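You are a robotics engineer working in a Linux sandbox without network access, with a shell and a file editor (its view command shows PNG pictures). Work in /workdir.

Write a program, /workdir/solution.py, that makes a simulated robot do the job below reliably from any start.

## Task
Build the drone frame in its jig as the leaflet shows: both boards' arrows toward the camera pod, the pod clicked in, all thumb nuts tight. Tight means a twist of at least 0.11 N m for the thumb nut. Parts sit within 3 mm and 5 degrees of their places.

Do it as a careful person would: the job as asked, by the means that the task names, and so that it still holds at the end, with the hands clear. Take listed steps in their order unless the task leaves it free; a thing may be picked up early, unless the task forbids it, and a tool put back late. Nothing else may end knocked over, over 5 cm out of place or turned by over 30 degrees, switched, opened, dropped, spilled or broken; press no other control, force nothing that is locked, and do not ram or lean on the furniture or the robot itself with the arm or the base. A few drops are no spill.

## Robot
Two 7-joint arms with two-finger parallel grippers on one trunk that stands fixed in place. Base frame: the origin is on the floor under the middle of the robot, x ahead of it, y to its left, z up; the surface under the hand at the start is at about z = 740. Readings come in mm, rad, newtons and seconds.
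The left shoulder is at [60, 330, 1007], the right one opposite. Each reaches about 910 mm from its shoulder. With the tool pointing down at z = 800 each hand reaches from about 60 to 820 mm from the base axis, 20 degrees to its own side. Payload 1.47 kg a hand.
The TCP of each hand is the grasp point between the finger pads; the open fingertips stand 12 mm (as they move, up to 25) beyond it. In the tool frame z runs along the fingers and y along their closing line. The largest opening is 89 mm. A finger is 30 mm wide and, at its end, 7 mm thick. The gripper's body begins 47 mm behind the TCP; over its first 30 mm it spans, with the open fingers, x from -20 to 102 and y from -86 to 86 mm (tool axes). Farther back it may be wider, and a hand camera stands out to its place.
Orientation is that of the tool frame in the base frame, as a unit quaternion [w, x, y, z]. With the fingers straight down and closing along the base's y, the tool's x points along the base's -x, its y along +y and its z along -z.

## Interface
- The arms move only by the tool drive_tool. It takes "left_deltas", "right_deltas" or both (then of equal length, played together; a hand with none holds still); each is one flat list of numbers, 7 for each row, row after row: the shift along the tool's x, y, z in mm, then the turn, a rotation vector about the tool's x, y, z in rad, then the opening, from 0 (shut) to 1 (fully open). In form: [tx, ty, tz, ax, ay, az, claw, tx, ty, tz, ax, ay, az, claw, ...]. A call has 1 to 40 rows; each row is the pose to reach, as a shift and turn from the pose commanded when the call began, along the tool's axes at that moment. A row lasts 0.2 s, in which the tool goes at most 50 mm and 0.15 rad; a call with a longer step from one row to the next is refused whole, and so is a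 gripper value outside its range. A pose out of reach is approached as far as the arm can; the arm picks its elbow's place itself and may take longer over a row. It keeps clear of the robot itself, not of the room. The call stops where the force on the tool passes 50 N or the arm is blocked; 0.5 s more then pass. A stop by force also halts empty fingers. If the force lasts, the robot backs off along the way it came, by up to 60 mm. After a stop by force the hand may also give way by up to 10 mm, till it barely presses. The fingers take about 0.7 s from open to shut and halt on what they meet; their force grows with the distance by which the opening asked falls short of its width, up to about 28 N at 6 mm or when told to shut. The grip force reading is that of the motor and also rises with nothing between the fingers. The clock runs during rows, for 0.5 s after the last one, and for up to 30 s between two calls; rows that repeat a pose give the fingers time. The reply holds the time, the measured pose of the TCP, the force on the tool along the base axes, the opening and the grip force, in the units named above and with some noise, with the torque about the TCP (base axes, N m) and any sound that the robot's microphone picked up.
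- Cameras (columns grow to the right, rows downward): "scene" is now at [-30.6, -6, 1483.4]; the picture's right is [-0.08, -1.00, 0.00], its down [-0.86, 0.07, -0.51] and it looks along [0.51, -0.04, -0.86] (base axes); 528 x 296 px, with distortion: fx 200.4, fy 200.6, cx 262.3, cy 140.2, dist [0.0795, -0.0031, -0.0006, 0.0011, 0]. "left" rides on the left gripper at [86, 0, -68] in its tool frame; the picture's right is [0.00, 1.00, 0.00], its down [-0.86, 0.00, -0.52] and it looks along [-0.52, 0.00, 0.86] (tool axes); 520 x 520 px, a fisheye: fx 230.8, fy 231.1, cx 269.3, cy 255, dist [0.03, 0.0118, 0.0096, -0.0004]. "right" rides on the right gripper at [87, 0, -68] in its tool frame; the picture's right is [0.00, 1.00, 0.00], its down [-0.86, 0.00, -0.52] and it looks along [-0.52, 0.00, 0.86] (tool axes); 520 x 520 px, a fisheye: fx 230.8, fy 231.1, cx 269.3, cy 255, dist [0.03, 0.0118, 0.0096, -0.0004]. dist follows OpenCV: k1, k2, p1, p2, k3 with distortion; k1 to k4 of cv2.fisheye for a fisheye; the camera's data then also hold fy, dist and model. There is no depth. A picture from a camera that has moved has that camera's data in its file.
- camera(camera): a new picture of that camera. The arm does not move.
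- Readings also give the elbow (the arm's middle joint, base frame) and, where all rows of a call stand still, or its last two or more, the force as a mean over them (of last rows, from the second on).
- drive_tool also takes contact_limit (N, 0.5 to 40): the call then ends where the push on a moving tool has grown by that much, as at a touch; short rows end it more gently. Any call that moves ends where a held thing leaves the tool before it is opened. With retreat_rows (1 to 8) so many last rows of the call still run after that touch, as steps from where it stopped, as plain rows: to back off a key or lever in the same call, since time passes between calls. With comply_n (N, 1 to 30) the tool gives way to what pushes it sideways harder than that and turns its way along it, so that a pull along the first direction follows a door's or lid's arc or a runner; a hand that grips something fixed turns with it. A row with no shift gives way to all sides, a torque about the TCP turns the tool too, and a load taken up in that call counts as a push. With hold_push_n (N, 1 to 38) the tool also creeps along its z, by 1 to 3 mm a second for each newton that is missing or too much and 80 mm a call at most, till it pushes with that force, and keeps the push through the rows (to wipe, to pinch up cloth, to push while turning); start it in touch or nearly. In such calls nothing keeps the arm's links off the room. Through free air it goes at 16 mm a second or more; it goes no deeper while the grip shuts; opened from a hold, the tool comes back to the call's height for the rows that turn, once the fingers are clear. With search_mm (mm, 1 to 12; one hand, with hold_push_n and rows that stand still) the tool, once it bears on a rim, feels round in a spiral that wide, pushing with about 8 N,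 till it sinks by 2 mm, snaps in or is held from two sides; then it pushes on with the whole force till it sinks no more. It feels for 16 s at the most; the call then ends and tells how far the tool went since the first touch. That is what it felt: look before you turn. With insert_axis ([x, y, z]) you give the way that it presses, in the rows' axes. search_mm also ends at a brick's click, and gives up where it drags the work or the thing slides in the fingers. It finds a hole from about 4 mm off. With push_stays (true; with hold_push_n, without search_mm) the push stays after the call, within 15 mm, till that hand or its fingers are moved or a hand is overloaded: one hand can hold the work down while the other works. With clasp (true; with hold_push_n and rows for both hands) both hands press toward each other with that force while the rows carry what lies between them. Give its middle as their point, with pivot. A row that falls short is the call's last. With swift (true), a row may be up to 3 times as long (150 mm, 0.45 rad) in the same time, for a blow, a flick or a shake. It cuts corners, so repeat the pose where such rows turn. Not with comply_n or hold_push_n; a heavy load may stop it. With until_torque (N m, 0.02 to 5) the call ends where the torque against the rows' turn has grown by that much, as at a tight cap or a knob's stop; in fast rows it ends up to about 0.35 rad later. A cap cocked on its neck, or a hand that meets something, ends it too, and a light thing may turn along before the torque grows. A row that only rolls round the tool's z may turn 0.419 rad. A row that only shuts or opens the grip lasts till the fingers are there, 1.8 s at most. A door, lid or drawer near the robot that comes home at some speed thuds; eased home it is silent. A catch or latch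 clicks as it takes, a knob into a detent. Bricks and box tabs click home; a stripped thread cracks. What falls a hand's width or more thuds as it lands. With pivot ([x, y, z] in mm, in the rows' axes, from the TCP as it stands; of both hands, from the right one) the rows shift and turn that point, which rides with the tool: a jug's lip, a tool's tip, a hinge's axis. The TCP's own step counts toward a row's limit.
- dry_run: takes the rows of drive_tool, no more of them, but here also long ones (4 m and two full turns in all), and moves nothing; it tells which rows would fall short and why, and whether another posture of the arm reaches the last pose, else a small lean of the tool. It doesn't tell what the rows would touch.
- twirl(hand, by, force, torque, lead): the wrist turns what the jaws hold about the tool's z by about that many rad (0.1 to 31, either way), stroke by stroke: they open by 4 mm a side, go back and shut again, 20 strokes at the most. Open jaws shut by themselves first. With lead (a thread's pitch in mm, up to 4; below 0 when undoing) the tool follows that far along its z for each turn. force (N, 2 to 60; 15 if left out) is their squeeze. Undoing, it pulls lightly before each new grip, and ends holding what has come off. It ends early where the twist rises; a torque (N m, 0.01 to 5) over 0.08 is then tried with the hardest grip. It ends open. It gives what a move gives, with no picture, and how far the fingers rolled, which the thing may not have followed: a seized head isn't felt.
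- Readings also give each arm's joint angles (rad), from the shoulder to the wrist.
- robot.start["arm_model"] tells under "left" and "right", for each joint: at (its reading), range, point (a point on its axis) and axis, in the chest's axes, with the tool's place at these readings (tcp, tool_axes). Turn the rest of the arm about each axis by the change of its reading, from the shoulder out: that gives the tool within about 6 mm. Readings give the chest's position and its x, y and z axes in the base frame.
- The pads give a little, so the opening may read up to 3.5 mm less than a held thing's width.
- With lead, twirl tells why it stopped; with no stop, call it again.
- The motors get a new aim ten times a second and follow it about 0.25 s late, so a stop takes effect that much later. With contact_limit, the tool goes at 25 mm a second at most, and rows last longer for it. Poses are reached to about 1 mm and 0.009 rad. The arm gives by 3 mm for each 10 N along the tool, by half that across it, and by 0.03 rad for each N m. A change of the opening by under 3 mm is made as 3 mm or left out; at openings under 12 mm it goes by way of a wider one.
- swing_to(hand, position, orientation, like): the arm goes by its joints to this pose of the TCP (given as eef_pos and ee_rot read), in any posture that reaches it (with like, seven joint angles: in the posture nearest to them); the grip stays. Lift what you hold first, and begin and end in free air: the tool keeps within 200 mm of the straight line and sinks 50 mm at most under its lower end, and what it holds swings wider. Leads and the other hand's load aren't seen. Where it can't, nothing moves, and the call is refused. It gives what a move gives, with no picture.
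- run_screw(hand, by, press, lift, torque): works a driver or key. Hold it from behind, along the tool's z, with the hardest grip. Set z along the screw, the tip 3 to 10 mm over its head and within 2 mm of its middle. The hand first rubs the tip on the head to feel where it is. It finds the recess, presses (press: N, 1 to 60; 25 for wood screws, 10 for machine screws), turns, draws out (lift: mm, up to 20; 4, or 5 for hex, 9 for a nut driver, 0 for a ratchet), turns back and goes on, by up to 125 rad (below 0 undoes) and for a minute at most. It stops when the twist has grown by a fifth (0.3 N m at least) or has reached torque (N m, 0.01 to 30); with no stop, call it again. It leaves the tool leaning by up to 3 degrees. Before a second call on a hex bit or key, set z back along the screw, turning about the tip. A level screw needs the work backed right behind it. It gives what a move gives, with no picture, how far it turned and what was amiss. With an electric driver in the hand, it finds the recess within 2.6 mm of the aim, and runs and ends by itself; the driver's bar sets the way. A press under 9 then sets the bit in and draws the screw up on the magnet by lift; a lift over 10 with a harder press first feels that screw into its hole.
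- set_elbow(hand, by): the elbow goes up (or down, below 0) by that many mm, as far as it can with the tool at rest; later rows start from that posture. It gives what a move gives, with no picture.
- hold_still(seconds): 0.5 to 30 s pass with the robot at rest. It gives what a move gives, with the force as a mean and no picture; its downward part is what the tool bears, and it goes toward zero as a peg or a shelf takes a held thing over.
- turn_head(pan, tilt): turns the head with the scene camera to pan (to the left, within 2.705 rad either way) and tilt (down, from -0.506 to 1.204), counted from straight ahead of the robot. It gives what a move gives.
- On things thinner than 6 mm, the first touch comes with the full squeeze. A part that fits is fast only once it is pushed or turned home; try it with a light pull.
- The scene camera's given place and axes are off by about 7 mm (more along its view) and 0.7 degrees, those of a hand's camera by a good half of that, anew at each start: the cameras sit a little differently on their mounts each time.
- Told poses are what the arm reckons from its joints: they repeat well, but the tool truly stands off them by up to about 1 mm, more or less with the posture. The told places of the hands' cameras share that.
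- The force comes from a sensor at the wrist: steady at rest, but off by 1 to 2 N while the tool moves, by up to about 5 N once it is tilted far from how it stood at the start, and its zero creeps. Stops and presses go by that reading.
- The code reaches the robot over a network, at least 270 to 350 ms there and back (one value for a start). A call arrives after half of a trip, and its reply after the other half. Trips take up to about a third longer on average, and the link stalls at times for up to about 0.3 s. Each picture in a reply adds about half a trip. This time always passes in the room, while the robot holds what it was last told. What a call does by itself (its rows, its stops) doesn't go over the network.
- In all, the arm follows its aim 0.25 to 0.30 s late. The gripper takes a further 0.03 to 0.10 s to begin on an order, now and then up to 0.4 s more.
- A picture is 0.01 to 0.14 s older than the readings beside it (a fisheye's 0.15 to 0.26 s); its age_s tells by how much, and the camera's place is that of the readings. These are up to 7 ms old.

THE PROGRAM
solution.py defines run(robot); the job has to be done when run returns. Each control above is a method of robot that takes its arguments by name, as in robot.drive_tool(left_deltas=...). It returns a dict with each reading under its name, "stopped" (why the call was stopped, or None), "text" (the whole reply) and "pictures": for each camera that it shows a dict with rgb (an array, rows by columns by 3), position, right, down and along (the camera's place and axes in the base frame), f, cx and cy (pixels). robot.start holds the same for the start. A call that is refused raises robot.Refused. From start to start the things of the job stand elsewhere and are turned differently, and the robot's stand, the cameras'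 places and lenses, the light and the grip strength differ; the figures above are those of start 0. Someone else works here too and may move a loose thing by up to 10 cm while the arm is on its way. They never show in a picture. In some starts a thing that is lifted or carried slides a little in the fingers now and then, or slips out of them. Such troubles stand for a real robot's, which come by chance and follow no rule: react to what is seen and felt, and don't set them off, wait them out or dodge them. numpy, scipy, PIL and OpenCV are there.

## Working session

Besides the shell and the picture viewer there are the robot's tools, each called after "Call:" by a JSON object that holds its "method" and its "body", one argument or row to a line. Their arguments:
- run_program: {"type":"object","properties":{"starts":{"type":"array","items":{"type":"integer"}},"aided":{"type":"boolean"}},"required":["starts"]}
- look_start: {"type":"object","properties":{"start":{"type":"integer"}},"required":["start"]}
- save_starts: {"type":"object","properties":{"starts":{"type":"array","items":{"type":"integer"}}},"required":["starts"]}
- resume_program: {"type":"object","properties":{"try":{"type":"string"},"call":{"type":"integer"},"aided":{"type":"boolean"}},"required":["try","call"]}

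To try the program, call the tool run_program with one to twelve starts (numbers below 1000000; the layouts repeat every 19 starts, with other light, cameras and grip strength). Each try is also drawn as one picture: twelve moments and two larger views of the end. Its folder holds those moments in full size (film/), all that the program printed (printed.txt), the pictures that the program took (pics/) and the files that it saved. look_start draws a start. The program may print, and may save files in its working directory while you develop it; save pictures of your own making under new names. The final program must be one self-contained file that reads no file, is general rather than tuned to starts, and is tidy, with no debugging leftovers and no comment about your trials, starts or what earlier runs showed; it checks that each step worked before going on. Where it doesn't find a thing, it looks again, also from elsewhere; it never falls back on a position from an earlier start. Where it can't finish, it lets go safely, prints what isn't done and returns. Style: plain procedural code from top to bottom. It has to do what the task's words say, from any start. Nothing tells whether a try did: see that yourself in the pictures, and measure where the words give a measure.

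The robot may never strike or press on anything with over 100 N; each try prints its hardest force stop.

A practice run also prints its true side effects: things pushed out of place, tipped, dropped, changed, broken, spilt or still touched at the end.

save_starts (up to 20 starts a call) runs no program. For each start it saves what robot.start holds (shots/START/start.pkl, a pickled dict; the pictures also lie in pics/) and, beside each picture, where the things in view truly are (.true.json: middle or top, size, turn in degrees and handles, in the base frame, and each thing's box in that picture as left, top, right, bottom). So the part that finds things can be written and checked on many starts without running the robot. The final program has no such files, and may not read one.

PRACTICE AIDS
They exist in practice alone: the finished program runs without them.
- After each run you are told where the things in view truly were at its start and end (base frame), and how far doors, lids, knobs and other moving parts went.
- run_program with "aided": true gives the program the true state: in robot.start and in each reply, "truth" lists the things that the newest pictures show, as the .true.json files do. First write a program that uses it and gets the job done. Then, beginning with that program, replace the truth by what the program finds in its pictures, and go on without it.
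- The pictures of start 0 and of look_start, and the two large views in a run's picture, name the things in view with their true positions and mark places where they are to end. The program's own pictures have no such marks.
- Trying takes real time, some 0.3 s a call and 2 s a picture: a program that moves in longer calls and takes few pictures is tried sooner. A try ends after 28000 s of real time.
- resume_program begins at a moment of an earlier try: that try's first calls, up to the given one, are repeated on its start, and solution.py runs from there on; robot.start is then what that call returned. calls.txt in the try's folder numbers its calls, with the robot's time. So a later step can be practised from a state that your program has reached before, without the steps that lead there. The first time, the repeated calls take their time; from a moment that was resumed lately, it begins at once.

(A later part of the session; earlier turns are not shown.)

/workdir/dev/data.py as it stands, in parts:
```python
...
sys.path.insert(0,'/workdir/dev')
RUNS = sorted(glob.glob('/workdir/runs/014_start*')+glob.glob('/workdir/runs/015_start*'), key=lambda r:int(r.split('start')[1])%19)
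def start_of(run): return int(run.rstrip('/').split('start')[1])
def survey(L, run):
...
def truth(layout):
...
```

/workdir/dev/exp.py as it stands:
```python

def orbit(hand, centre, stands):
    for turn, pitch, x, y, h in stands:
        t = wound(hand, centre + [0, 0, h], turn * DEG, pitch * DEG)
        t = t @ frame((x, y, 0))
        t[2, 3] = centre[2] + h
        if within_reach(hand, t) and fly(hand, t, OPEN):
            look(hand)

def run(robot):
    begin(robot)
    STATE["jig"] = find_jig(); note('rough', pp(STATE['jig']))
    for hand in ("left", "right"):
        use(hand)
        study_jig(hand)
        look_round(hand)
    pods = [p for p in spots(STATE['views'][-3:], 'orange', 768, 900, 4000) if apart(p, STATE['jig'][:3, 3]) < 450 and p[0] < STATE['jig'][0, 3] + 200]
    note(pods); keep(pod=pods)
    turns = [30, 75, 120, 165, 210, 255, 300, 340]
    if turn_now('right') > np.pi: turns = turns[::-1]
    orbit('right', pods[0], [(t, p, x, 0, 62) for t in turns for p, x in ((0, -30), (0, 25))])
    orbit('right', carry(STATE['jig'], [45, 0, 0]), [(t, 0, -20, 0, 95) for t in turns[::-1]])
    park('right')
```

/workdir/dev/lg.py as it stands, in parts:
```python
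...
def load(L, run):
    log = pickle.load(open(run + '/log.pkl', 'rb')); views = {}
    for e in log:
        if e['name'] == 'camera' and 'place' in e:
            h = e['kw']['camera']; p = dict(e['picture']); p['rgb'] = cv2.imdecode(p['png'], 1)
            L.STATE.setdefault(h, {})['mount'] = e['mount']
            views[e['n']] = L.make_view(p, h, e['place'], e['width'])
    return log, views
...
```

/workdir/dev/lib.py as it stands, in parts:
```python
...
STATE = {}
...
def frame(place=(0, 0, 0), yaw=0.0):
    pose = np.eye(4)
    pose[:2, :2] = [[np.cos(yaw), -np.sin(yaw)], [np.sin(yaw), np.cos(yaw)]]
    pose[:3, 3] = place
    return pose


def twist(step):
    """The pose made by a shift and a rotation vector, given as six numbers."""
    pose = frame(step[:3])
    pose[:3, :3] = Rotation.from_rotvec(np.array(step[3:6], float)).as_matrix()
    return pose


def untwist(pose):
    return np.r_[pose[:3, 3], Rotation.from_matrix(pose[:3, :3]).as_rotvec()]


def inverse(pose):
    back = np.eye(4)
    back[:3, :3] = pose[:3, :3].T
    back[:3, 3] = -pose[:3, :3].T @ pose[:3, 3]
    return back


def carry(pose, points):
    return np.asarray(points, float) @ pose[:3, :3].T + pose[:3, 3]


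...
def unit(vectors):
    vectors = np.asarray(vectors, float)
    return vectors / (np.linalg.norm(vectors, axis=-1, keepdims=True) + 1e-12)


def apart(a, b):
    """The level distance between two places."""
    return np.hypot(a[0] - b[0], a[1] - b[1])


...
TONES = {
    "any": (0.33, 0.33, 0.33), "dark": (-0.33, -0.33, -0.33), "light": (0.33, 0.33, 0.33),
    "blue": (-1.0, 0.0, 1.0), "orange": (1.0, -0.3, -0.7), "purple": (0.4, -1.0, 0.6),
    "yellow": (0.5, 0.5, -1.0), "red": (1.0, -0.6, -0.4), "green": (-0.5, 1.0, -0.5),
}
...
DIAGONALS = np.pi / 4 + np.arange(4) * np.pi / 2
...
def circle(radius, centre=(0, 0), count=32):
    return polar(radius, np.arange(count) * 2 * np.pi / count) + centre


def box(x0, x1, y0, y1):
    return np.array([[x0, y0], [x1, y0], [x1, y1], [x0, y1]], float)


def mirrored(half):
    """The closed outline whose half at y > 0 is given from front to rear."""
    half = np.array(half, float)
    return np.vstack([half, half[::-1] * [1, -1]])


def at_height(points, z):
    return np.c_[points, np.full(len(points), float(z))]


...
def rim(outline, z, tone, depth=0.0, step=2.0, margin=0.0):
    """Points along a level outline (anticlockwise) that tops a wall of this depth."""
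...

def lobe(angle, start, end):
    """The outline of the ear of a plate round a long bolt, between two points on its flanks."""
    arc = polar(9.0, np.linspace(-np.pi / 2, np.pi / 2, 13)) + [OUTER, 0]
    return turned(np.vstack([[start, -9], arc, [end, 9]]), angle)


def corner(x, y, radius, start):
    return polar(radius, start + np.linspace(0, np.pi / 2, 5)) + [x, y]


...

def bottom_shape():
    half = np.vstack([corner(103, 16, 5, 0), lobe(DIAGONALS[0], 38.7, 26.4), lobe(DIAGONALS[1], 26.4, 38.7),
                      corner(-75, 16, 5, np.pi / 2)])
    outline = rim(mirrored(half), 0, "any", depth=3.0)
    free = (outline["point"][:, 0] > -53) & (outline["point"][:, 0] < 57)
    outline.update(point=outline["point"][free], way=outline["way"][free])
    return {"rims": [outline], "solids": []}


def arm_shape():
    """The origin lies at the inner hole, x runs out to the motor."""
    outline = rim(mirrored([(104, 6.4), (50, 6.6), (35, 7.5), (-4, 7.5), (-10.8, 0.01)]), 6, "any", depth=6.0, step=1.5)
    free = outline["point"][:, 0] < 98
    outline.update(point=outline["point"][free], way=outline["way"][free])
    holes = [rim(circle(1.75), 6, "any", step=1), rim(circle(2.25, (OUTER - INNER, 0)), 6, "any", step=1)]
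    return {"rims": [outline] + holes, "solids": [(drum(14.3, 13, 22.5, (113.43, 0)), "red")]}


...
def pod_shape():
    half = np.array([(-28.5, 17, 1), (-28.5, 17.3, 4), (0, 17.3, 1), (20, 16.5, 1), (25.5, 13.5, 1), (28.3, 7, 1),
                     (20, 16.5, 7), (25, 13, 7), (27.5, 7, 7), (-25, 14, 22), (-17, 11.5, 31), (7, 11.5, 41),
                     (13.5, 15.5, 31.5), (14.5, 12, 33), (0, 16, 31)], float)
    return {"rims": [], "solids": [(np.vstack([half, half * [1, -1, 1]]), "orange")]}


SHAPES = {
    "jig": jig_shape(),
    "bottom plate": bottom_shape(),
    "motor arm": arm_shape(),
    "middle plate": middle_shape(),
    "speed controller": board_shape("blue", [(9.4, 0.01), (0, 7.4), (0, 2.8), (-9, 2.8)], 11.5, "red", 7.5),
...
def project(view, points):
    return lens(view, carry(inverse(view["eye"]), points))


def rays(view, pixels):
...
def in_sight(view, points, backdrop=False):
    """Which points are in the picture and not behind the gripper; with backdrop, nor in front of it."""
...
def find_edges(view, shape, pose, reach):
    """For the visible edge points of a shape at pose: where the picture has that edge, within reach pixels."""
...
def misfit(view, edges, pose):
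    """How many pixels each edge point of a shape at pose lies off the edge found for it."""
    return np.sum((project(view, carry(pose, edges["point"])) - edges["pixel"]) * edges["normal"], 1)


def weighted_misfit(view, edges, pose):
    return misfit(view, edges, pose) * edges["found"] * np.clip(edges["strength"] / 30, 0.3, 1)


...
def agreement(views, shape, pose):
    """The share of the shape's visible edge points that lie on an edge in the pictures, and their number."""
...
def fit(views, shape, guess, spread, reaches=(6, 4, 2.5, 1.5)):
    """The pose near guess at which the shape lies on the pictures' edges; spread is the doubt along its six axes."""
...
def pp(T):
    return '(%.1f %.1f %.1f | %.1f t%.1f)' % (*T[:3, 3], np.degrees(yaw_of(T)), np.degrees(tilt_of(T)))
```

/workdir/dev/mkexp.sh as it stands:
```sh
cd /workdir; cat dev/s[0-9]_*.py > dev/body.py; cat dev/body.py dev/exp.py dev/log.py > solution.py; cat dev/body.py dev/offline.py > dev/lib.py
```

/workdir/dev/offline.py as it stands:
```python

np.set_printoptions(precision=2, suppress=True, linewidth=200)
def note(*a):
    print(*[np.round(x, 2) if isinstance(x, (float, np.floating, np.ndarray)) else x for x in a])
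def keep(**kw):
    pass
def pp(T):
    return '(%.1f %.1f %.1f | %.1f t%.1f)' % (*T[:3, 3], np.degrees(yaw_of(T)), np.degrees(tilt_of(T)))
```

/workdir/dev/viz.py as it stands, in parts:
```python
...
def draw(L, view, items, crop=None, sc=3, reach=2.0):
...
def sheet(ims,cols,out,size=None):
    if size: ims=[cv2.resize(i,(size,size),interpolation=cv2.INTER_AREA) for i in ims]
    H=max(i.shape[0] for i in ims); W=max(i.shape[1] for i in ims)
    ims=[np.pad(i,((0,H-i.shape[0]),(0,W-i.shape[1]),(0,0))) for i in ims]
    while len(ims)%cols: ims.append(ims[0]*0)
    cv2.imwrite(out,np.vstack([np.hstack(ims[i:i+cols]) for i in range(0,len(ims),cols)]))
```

```bash
cd /workdir/dev; sed -i "s#glob.glob('/workdir/runs/015_start\*')#glob.glob('/workdir/runs/015_start*')+glob.glob('/workdir/runs/016_start*')#; s#PODS={#PODS={3:(300,-216,-94),14:(550,-315,-95),#" data.py
cat > t8.py <<'E'
import lib as L, data, viz, cv2, numpy as np, sys, time, pickle
from scipy.optimize import least_squares
obs=[]; poses=[]; V=[]
for run in data.RUNS:
    lay=data.start_of(run)%19
    if lay not in (0,3,14): continue
    t=[t for t in data.truth(lay) if t[0]=='camera pod'][0]
    vs=data.survey(L,run); P=L.frame((*t[1][:2],740 if lay==3 else 745.5),np.radians(t[2]+180)); poses.append(P); c=L.carry(P,[0,0,18])
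    for v in vs:
        if v['hand']=='right' and L.in_sight(v,c+np.c_[L.circle(20,count=6),np.zeros(6)]).all() and np.linalg.norm(v['eye'][:3,3]-c)<290:
            V.append((len(poses)-1,v))
            tone=v['rgb']@np.float32(L.TONES['orange'])/(v['rgb'].mean(2)+60)
            q=L.project(v,c); x0,y0=np.clip(q.astype(int)-90,0,340); sub=cv2.resize(tone[y0:y0+180,x0:x0+180],None,fx=4,fy=4,interpolation=cv2.INTER_CUBIC)
            n,lab,st,ce=cv2.connectedComponentsWithStats((sub>0.25).astype(np.uint8))
            k=1+np.argmax(st[1:,4]/(1+np.linalg.norm(ce[1:]/4+[x0,y0]-q,axis=1)/10))
            px=(np.vstack(cv2.findContours((lab==k).astype(np.uint8),cv2.RETR_EXTERNAL,cv2.CHAIN_APPROX_NONE)[0])[:,0]+0.5)/4-0.5+[x0,y0]
            r=L.rays(v,px); e=v['eye'][:3,3]; a=L.unit(c-e); u=L.unit(np.cross(a,[.3,.5,.1])); w=np.cross(a,u)
            flat=np.c_[r@u,r@w]/(r@a)[:,None]
            for d in L.circle(1,count=48):
                i=np.argmax(flat@d); s=flat[i]@d; nrm=L.unit(d[0]*u+d[1]*w-s*a)
                pt=e+r[i]*np.linalg.norm(c-e)
                if L.in_sight(v,(pt+2*nrm)[None])[0]: obs.append((len(poses)-1,*nrm,nrm@e))
obs=np.array(obs); print(len(V),len(obs))
half=L.SHAPES['camera pod']['solids'][0][0][:15]
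half=np.vstack([half,[(-27,16,12),(24,11,12),(10,13,37),(-12,16.5,22)]])
def res(x):
    h=x[:half.size].reshape(-1,3); pts=np.vstack([h,h*[1,-1,1]]); d=x[half.size:].reshape(-1,4); out=np.zeros(len(obs))
    for k,P in enumerate(poses):
        m=obs[:,0]==k; W=L.carry(P@L.frame(d[k,:3],d[k,3]/57),pts)
        out[m]=(obs[m,1:4]@W.T).max(1)-obs[m,4]
    return np.r_[out,(h-half).ravel()*0.05,d.ravel()*np.tile([1,1,3,1],len(poses))]
x0=np.r_[half.ravel(),np.zeros(4*len(poses))]; print('before',np.percentile(res(x0)[:len(obs)],[5,25,50,75,95]))
r=least_squares(res,x0,loss='cauchy',f_scale=0.4); print('after',np.percentile(r.fun[:len(obs)],[5,25,50,75,95]))
h=r.x[:half.size].reshape(-1,3); print(h.round(1).tolist()); d=r.x[half.size:].reshape(-1,4); print(d)
sh={'rims':[],'solids':[(np.vstack([h,h*[1,-1,1]]),'orange')]}
ims=[]; ag=[]
for k,v in V:
    P=poses[k]@L.frame(d[k,:3],d[k,3]/57); ag.append((L.agreement([v],L.SHAPES['camera pod'],P)[0],L.agreement([v],sh,P)[0])); ims.append(viz.draw(L,v,[(sh,P)],crop=130,sc=2))
print(np.mean(ag,0))
viz.sheet(ims[3::3][:18],6,'/workdir/tmp/a.png')
E
python3 t8.py
```

```text
55 2629
before [-2.9  -1.62 -0.9   0.03  1.78]
after [-0.6  -0.2  -0.01  0.17  0.49]
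[[-27.7, 17.3, 3.5], [-28.1, 17.6, 9.9], [-1.8, 18.4, 3.0], [20.5, 17.1, 1.6], [25.5, 14.7, 2.0], [29.0, 8.3, 1.1], [19.6, 17.3, 9.1], [27.9, 11.9, 3.9], [29.4, 7.3, 4.7], [-24.7, 14.7, 24.6], [-20.1, 16.4, 28.3], [6.0, 12.3, 41.6], [13.5, 16.4, 32.4], [15.5, 12.6, 33.5], [9.9, 17.9, 31.8], [-26.7, 12.8, 21.3], [24.0, 11.0, 12.0], [7.5, 10.9, 41.8], [-12.0, 16.5, 22.0]]
[[-0.48  0.49  0.85 -0.1 ]
 [ 0.45 -0.62  0.55  0.21]
 [ 0.02 -0.8  -0.05  0.5 ]]
[0.34 0.77]
```

View /workdir/tmp/a.png

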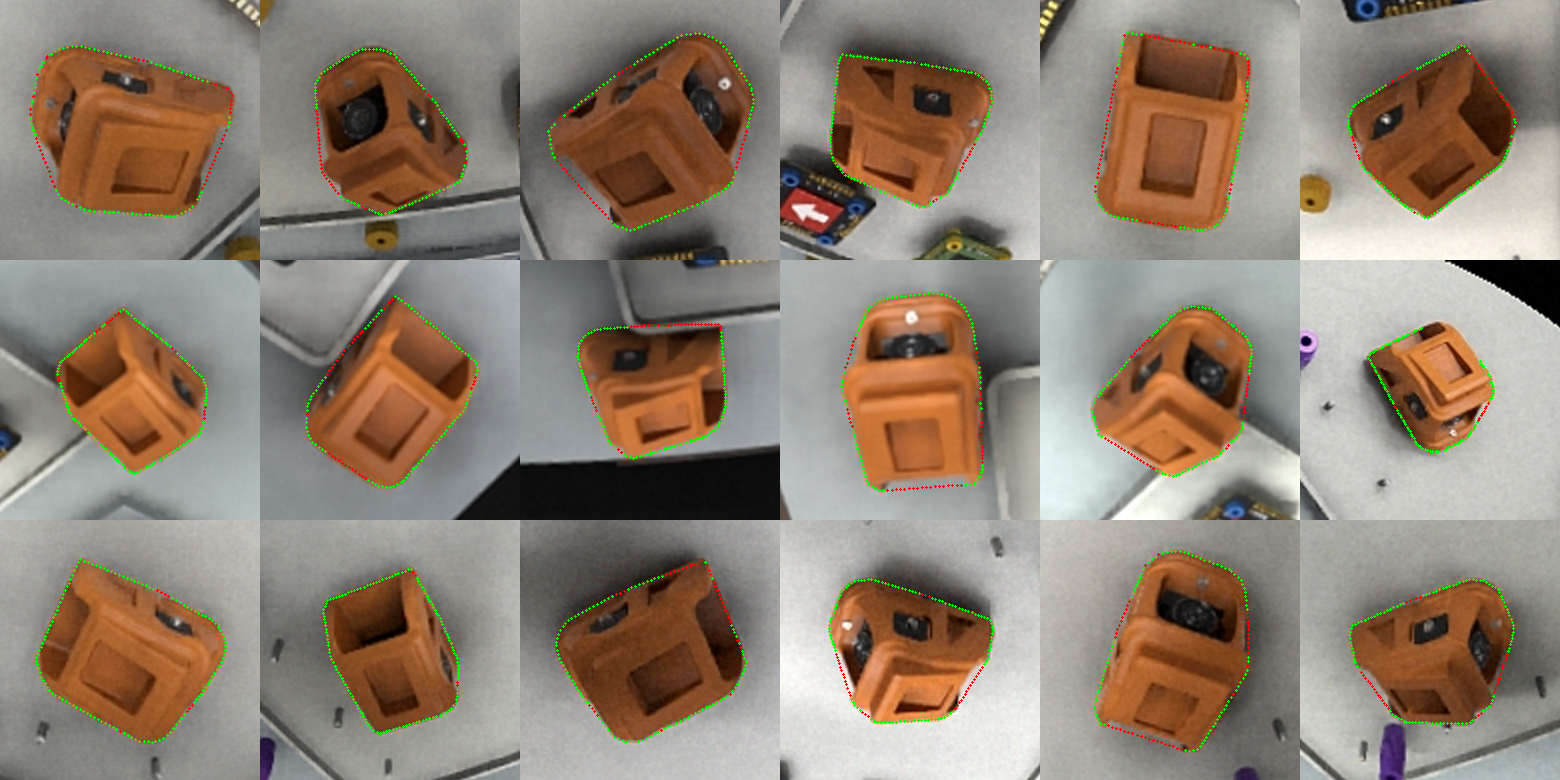

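```bash
cd /workdir/dev; cat >> t8.py <<'E'
# edge based refinement
half=h.copy(); poses=[P@L.frame(d[k,:3]*[1,1,0],d[k,3]/57) for k,P in enumerate(poses)]
for it in range(2):
    sh={'rims':[],'solids':[(np.vstack([half,half*[1,-1,1]]),'orange')]}; obs=[]
    for k,v in V:
        e=L.find_edges(v,sh,poses[k],2.0); ok=e['found']&(e['strength']>20)&(np.abs(L.misfit(v,e,poses[k]))<1.5)
        px=e['pixel'][ok]; nm=e['normal'][ok]; c=L.carry(poses[k],[0,0,18]); eye=v['eye'][:3,3]
        r=L.rays(v,px); a=L.unit(c-eye); u=L.unit(np.cross(a,[.3,.5,.1])); w=np.cross(a,u); flat=np.c_[r@u,r@w]/(r@a)[:,None]
        W=L.carry(poses[k],sh['solids'][0][0])-eye; fm=np.c_[W@u,W@w]/(W@a)[:,None]
        for dd in L.circle(1,count=48):
            i=np.argmax(flat@dd); s=flat[i]@dd
            if abs(s-(fm@dd).max())*np.linalg.norm(c-eye)<1.2:
                nrm=L.unit(dd[0]*u+dd[1]*w-s*a); obs.append((k,*nrm,nrm@eye))
    obs=np.array(obs); x0=np.r_[half.ravel(),np.zeros(12)]
    r=least_squares(res,x0,loss='cauchy',f_scale=0.4); print('after',len(obs),np.percentile(r.fun[:len(obs)],[5,25,50,75,95]))
    half=r.x[:half.size].reshape(-1,3); d=r.x[half.size:].reshape(-1,4); poses=[P@L.frame(d[k,:3],d[k,3]/57) for k,P in enumerate(poses)]
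print(half.round(1).tolist()); print([L.pp(P) for P in poses])
sh={'rims':[],'solids':[(np.vstack([half,half*[1,-1,1]]),'orange')]}
print(np.mean([L.agreement([v],sh,poses[k])[0] for k,v in V]))
rng=np.random.default_rng(0); e1=[];e2=[]
for (k,v),(k2,v2) in zip(V,V[1:]):
    if k!=k2: continue
    g=poses[k]@L.twist(rng.normal(size=6)*[2,2,2,0,0,.05])
    e1.append(L.untwist(L.inverse(poses[k])@L.fit([v],sh,g,[3,3,3,.01,.01,.1])));e2.append(L.untwist(L.inverse(poses[k])@L.fit([v,v2],sh,g,[3,3,3,.01,.01,.1])))
for e in (e1,e2): print(np.mean(e,0)*[1,1,1,57,57,57],np.std(e,0)*[1,1,1,57,57,57])
E
python3 t8.py | tail -7
```

```text
after 2624 [-0.44 -0.18  0.    0.17  0.43]
after 2625 [-0.45 -0.19  0.    0.17  0.44]
[[-27.8, 17.5, 4.2], [-28.1, 17.6, 11.3], [-5.7, 18.3, 3.6], [20.3, 17.1, 2.4], [25.3, 14.7, 2.9], [28.9, 8.3, 2.1], [19.9, 17.3, 9.7], [27.8, 11.9, 4.6], [29.3, 7.3, 5.5], [-24.4, 14.8, 25.6], [-20.0, 16.2, 29.0], [6.3, 12.2, 42.1], [13.6, 16.2, 33.1], [15.5, 12.5, 34.0], [9.8, 17.7, 32.5], [-26.2, 13.3, 23.1], [24.0, 11.0, 12.0], [7.3, 10.6, 42.7], [-12.0, 16.5, 22.0]]
['(386.3 -218.4 745.7 | -66.9 t0.0)', '(300.6 -215.6 739.9 | 86.2 t0.0)', '(550.8 -315.1 744.8 | 85.5 t0.0)']
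0.794587275810271
[-0.18  0.13  0.29 -0.    0.07 -0.05] [0.59 0.53 1.15 0.12 0.12 0.44]
[-0.16  0.12  0.25  0.    0.1  -0.13] [0.3  0.5  0.39 0.14 0.19 0.3 ]
```

```bash
cd /workdir/dev; python3 - <<'E'
s=open('s2_shapes.py').read()
i=s.index('    half = np.array([(-28.5'); j=s.index('    return {"rims": [], "solids": [(np.vstack([half, half * [1, -1, 1]])')
s=s[:i]+'''    half = np.array([(-27.8, 17.5, 3.5), (-28.1, 17.6, 10.6), (-5.7, 18.3, 2.9), (20.3, 17.1, 1.7), (25.3, 14.7, 2.2),
                     (28.9, 8.3, 1.4), (19.9, 17.3, 9), (27.8, 11.9, 3.9), (29.3, 7.3, 4.8), (-24.4, 14.8, 24.9),
                     (-20, 16.2, 28.3), (6.3, 12.2, 41.4), (13.6, 16.2, 32.4), (15.5, 12.5, 33.3), (9.8, 17.7, 31.8),
                     (-26.2, 13.3, 22.4), (7.3, 10.6, 42)])
'''+s[j:]
open('s2_shapes.py','w').write(s)
E
sh mkexp.sh; cd /workdir/dev; cat > t9.py <<'E'
import lib as L, data, viz, cv2, numpy as np, sys, time, pickle
ims=[]
for run in data.RUNS:
    lay=data.start_of(run)%19
    if lay not in (0,3,14): continue
    vs=data.survey(L,run); J=L.STATE['jig']
    for v in vs[-7::4]:
        q=L.project(v,L.carry(J,[35,0,15])); s=130
        ims.append(cv2.resize(cv2.getRectSubPix(np.clip(v['rgb'],0,255).astype(np.uint8),(2*s,2*s),tuple(map(float,q)))[:,:,::-1],None,fx=2,fy=2,interpolation=cv2.INTER_CUBIC))
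viz.sheet(ims,3,'/workdir/tmp/a.png')
E
python3 t9.py
```

```text
(no output)
```

View /workdir/tmp/a.png

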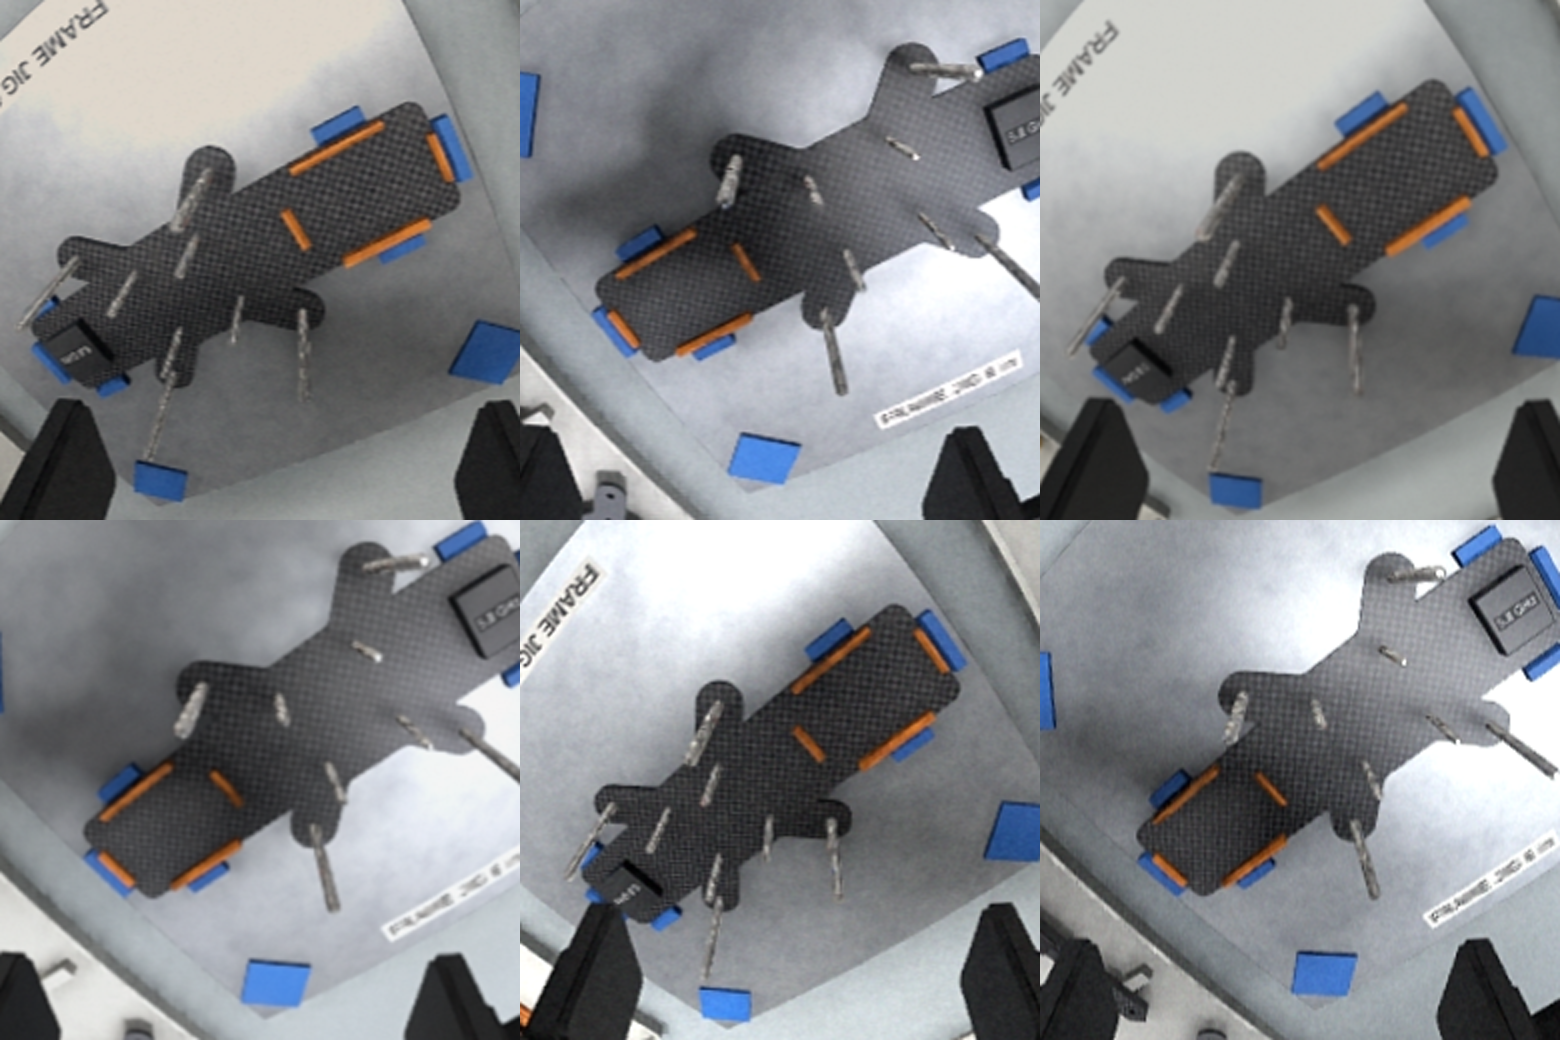

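```bash
cd /workdir/dev; cat > t10.py <<'E'
import lib as L, data, viz, cv2, numpy as np, sys, time, pickle
from scipy.optimize import least_squares
V=[]
for run in data.RUNS:
    lay=data.start_of(run)%19
    if lay not in (0,3,14): continue
    vs=[v for v in data.survey(L,run) if v['hand']=='right']; J=L.STATE['jig']; vs=vs[-8:]+vs[:5]
    J2=L.fit(vs,L.SHAPES['jig'],J,[1,1,1,0,0,.02],(3,2,1.5)); B=L.fit(vs,L.SHAPES['bottom plate'],J2,[2,2,0,0,0,.03],(3,2,1.5))
    print(L.pp(J2),L.pp(B),L.agreement(vs,L.SHAPES['bottom plate'],B)); V+=[(v,J2) for v in vs]
def brick(x0,x1,y0,y1,z0,z1): return np.vstack([L.at_height(L.box(x0,x1,y0,y1),z) for z in (z0,z1)])
for p in ([48,51,-8,8,0,4],[105,109,-9,9,0,4],[60,94,18,21,0,6],[60,94,-21,-18,0,6]):
    p=np.array(p,float)
    for it in range(3):
        sh={'rims':[],'solids':[(brick(*p),'orange')]}; E=[L.find_edges(v,sh,J,2.5) for v,J in V]
        def res(q):
            out=[]
            for (v,J),e in zip(V,E):
                u=(e['point']-p[::2])/(p[1::2]-p[::2]); out.append(L.weighted_misfit(v,dict(e,point=q[::2]+u*(q[1::2]-q[::2])),J))
            return np.concatenate(out)
        p=least_squares(res,p,loss='cauchy',f_scale=0.5).x
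    print(p, np.mean([L.agreement([v],sh,J)[0] for v,J in V]))
E
python3 t10.py
```

```text
(430.3 0.2 753.4 | 90.0 t0.0) (430.3 0.1 753.4 | 90.0 t0.0) (np.float64(0.8384615384615385), 2340)
(480.1 -49.1 753.2 | 90.0 t0.0) (480.0 -49.1 753.2 | 90.1 t0.0) (np.float64(0.826068376068376), 2340)
(530.6 -49.4 752.6 | 90.1 t0.0) (530.6 -49.5 752.6 | 90.1 t0.0) (np.float64(0.8991452991452992), 2340)
[47.06 50.23 -7.95  7.98  1.72  3.07] 0.9778219864426761
[103.62 106.72  -8.82   8.79   1.81   4.48] 0.9480183022172187
[58.08 91.88 18.17 21.26  2.65  5.46] 0.9217009494451065
[ 58.2   91.92 -21.18 -18.14   2.65   5.5 ] 0.9307543248848175
```

```bash
cd /workdir; ls runs/007_start0 runs/011_start0 runs/013_start0 | head -40; sed -n 60,80p runs/007_start0/printed.txt | cut -c1-420; sed -n 17,30p runs/011_start0/printed.txt | cut -c1-420;  sed -n 19,32p runs/013_start0/printed.txt | cut -c1-420
```

```text
runs/007_start0:
calls.txt
film
film.png
log.pkl
pics
printed.txt
solution.py

runs/011_start0:
calls.txt
film
film.png
log.pkl
pics
printed.txt
solution.py

runs/013_start0:
calls.txt
film
film.png
log.pkl
pics
printed.txt
solution.py
[145 221s] over pos [-0.22  0.2  17.78] F [-0.1, 0.0, 0.1] M [0.02, -0.01, 0.01] w 0.0 g 0.1 |  | []
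[146 224s] in pos [-0.22  0.7   0.08] F [-0.2, 0.0, 0.0] M [0.02, -0.03, 0.01] w 0.0 g 0.0 |  | []
[147 225s] open pos [-0.32  0.7   0.28] F [0.0, 0.0, 0.1] M [0.01, -0.01, 0.01] w 48.0 g 0.1 |  | []
[150 228s] seated [0. 0. 0. 0. 0. 0.] (np.float64(0.0), 179)
[156 235s] camera pod (385.8 -218.6 745.5 | -64.4 t0.0) (np.float64(0.16483516483516483), 273)
[158 239s] down pos [ 5.25  2.08 14.24] F [-0.8, -0.6, 2.4] M [0.04, -0.06, 0.0] w 49.9 g 0.3 | stopped in row 3 (right hand): the force on the tool changed by as much as was asked; the commanded pose now lies on the row's line, as far along as the tool got | []
[159 241s] shut pos [ 7.85  2.98 17.44] F [0.6, 0.6, 8.6] M [0.07, -0.16, 0.02] w 35.6 g 28.1 |  | []
[162 244s] in hand [-0.58 -0.08 -0.06  0.11 -1.72 -0.53] (np.float64(0.01694915254237288), 118)
real 352 s
Traceback (most recent call last):
  File "solution.py", line 667, in run
    _run(_Logged(robot))
    ~~~~^^^^^^^^^^^^^^^^
  File "solution.py", line 611, in run
    place1(h, 'camera pod', held, J @ frame((78, 0, 0)), -270, 12, 46, stop=-1, push=True)
    ~~~~~~^^^^^^^^^^^^^^^^^^^^^^^^^^^^^^^^^^^^^^^^^^^^^^^^^^^^^^^^^^^^^^^^^^^^^^^^^^^^^^^^
  File "solution.py", line 579, in place1
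[39 222s] open pos [-0.37  0.33 17.62] F [-0.1, -0.2, -0.2] M [0.03, -0.02, 0.01] w 47.7 g 0.0 |  | []
[42 225s] seated [  0.69   1.69  -0.01  -0.05  -0.07 -27.96] (np.float64(0.18994413407821228), 179)
[48 232s] camera pod (387.3 -219.8 745.8 | -67.9 t0.0) (np.float64(0.6167883211678832), 274)
[50 237s] down pos [-0.44  0.74  0.17] F [-0.1, 0.1, 0.0] M [0.01, -0.01, 0.01] w 49.6 g 0.0 |  | []
[51 239s] shut pos [-0.44  0.74  0.37] F [-0.2, -0.1, 0.2] M [0.03, -0.03, 0.01] w 32.9 g 27.5 |  | []
[54 242s] in hand [ 0.32  1.22  0.34 -0.54  3.91 -5.21] (np.float64(0.7741935483870968), 93)
[59 253s] over [-0.27  0.27  0.16  0.23  0.58 -3.59] (np.float64(0.6868686868686869), 99)
[59 253s] over pos [-1.41  0.5  14.42] F [-0.2, -0.1, -0.1] M [0.04, -0.03, 0.01] w 32.9 g 28.0 |  | []
[60 255s] in pos [-0.51 -0.    1.62] F [-0.4, -0.8, -2.3] M [0.15, -0.01, 0.0] w 32.9 g 27.2 | heard: snap / stopped in row 5 (right hand): the force on the tool changed by as much as was asked; the commanded pose now lies on the row's line, as far along as the tool got | ['heard: snap']
[61 258s] push 15 pos [-0.01 -0.    0.72] F [-7.3, -8.9, 13.9] M [0.0, 0.1, -0.01] w 32.9 g 27.9 |  | []
[62 261s] push 30 pos [ 0.09  0.5  -0.58] F [-12.5, -12.5, 28.0] M [-0.22, 0.3, 0.03] w 32.9 g 27.8 |  | []
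[63 263s] open pos [-0.11  0.5  -0.18] F [0.0, 0.0, 0.2] M [0.02, 0.01, 0.01] w 45.6 g 0.0 |  | []
[66 266s] seated [-0.54  1.13  0.08 -0.3   0.14 18.3 ] (np.float64(0.48905109489051096), 137)
[73 280s] spacer (508.3 -142.7 740.3 | 0.0 t0.0) (np.float64(0.8909090909090909), 110)
[39 222s] open pos [0.25 0.23 4.54] F [-0.1, -0.1, 0.2] M [0.03, -0.01, 0.01] w 47.7 g 0.1 |  | []
[42 224s] seated [-0.29  1.15  0.07  0.03  0.33  7.31] (np.float64(0.7318435754189944), 179)
[48 231s] camera pod (387.2 -219.9 745.8 | -68.1 t0.0) (np.float64(0.6459854014598541), 274)
[50 235s] down pos [0.02 0.15 0.64] F [-0.5, 0.0, 0.3] M [0.01, -0.06, 0.02] w 49.6 g 0.1 |  | []
[51 236s] shut pos [0.02 0.15 0.64] F [-0.2, -0.1, 0.1] M [0.02, -0.01, 0.02] w 33.2 g 27.9 |  | []
[52 238s] up pos [-0.18 -0.25 85.34] F [0.1, 0.1, -0.1] M [0.0, 0.02, 0.01] w 33.2 g 27.6 |  | []
[54 240s] in hand [-0.2  -0.62  0.22  0.29  2.94 -0.81] (np.float64(0.6304347826086957), 92)
[59 250s] over [-0.45 -1.08  0.15  1.42  0.69 -4.19] (np.float64(0.5714285714285714), 105)
[59 250s] over pos [-0.42 -0.27 15.04] F [-0.2, -0.1, 0.2] M [0.02, -0.03, 0.02] w 32.9 g 27.8 |  | []
[60 253s] in pos [0.58 0.93 3.54] F [-1.0, -1.7, 7.0] M [0.17, 0.08, 0.05] w 32.9 g 28.3 |  | []
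[61 256s] push 15 pos [1.48 1.73 3.04] F [-2.3, -3.0, 14.7] M [0.34, 0.11, 0.0] w 32.9 g 28.1 |  | []
[62 259s] push 30 pos [1.88 2.23 0.64] F [-8.1, -7.7, 28.8] M [-0.03, 0.21, -0.01] w 32.9 g 28.5 |  | []
[63 262s] open pos [1.78 1.93 0.74] F [-0.2, -0.1, 0.0] M [0.03, -0.03, 0.01] w 45.6 g 0.1 |  | []
[66 264s] seated [ 2.06  0.14  0.13  0.11  0.35 -3.53] (np.float64(0.5912408759124088), 137)
```

```bash
cd /workdir/dev; python3 - <<'E'
s=open('s2_shapes.py').read()
i=s.index('def bottom_shape'); j=s.index('def arm_shape')
s=s[:i]+'''def bottom_shape():
    half = np.vstack([corner(103, 16, 5, 0), lobe(DIAGONALS[0], 38.7, 26.4), lobe(DIAGONALS[1], 26.4, 38.7),
                      corner(-75, 16, 5, np.pi / 2)])
    outline = rim(mirrored(half), 0, "any", depth=3.0)
    free = (outline["point"][:, 0] > -53) & (outline["point"][:, 0] < 57)
    outline.update(point=outline["point"][free], way=outline["way"][free])
    clips = [brick(47.1, 50.2, -8, 8, 1.7, 3.1), brick(103.6, 106.7, -8.8, 8.8, 1.8, 4.5),
             brick(58.1, 91.9, 18.15, 21.2, 2.6, 5.5), brick(58.1, 91.9, -21.2, -18.15, 2.6, 5.5)]
    return {"rims": [outline], "solids": [(clip, "orange") for clip in clips]}


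'''+s[j:]
s=s.replace('''def lobe(''','''def brick(x0, x1, y0, y1, z0, z1):
    return np.vstack([at_height(box(x0, x1, y0, y1), z) for z in (z0, z1)])


def lobe(''')
open('s2_shapes.py','w').write(s)
E
sh mkexp.sh; cd /workdir/dev; cat > t11.py <<'E'
import lib as L, lg, viz, cv2, numpy as np, sys, time, pickle
ims=[]
for run in ('011','013'):
    log,vs=lg.load(L,f'/workdir/runs/{run}_start0')
    J=L.frame((430.2,0.2,753),np.pi/2)
    ns=[n for n,v in vs.items() if n>=66 and L.apart(v['tool'][:3,3],J[:3,3])<110 and v['hand']=='right']; print(run,ns)
    v3=[vs[n] for n in ns]
    J=L.fit(v3,L.SHAPES['jig'],J,[1,1,1,0,0,.02])
    for n in ns[:3]:
        P=L.fit([vs[n]],L.SHAPES['camera pod'],J@L.frame((77,0,1)),[2,2,2,.02,.02,.05]); print(n,L.untwist(L.inverse(J)@P)*[1,1,1,57,57,57],L.agreement([vs[n]],L.SHAPES['camera pod'],P))
    P=L.fit(v3,L.SHAPES['camera pod'],J@L.frame((77,0,1)),[2,2,2,.05,.05,.05]); print('all',L.pp(J),L.untwist(L.inverse(J)@P)*[1,1,1,57,57,57],L.agreement(v3,L.SHAPES['camera pod'],P))
    for n in ns[:3]:
        v=vs[n]; q=L.project(v,L.carry(P,[0,0,15])); s=75
        ims.append(cv2.resize(cv2.getRectSubPix(np.clip(v['rgb'],0,255).astype(np.uint8),(2*s,2*s),tuple(map(float,q)))[:,:,::-1],None,fx=3,fy=3,interpolation=cv2.INTER_CUBIC))
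viz.sheet(ims,3,'/workdir/tmp/a.png')
E
python3 t11.py
```

```text
011 [66, 83, 88, 104, 109, 125, 130, 146, 151, 190]
66 [73.93 -1.15  3.28  0.4   0.33  0.84] (np.float64(0.8248175182481752), 137)
83 [74.61 -0.45  3.02  0.08  0.26  0.38] (np.float64(0.6764705882352942), 102)
88 [72.16  1.74  2.61  0.    0.37  1.06] (np.float64(0.6776859504132231), 121)
all (429.8 0.7 752.1 | 89.9 t0.0) [73.64 -0.19  1.63  1.26  3.06  0.39] (np.float64(0.532724505327245), 1314)
013 [66, 83, 88, 104, 109, 125, 130, 146, 151, 190, 195, 200, 205, 210, 215, 220, 225]
66 [77.08 -1.48  2.92 -0.04  0.28  0.01] (np.float64(0.8978102189781022), 137)
83 [77.26 -1.56  3.47  0.42 -0.45 -1.49] (np.float64(0.5523809523809524), 105)
88 [77.3  -1.86  1.77  0.63 -0.8  -0.85] (np.float64(0.6491228070175439), 114)
all (429.8 0.2 752.2 | 89.9 t0.0) [77.87 -1.05  3.16  0.08 -3.58  0.36] (np.float64(0.640607424071991), 1778)
```

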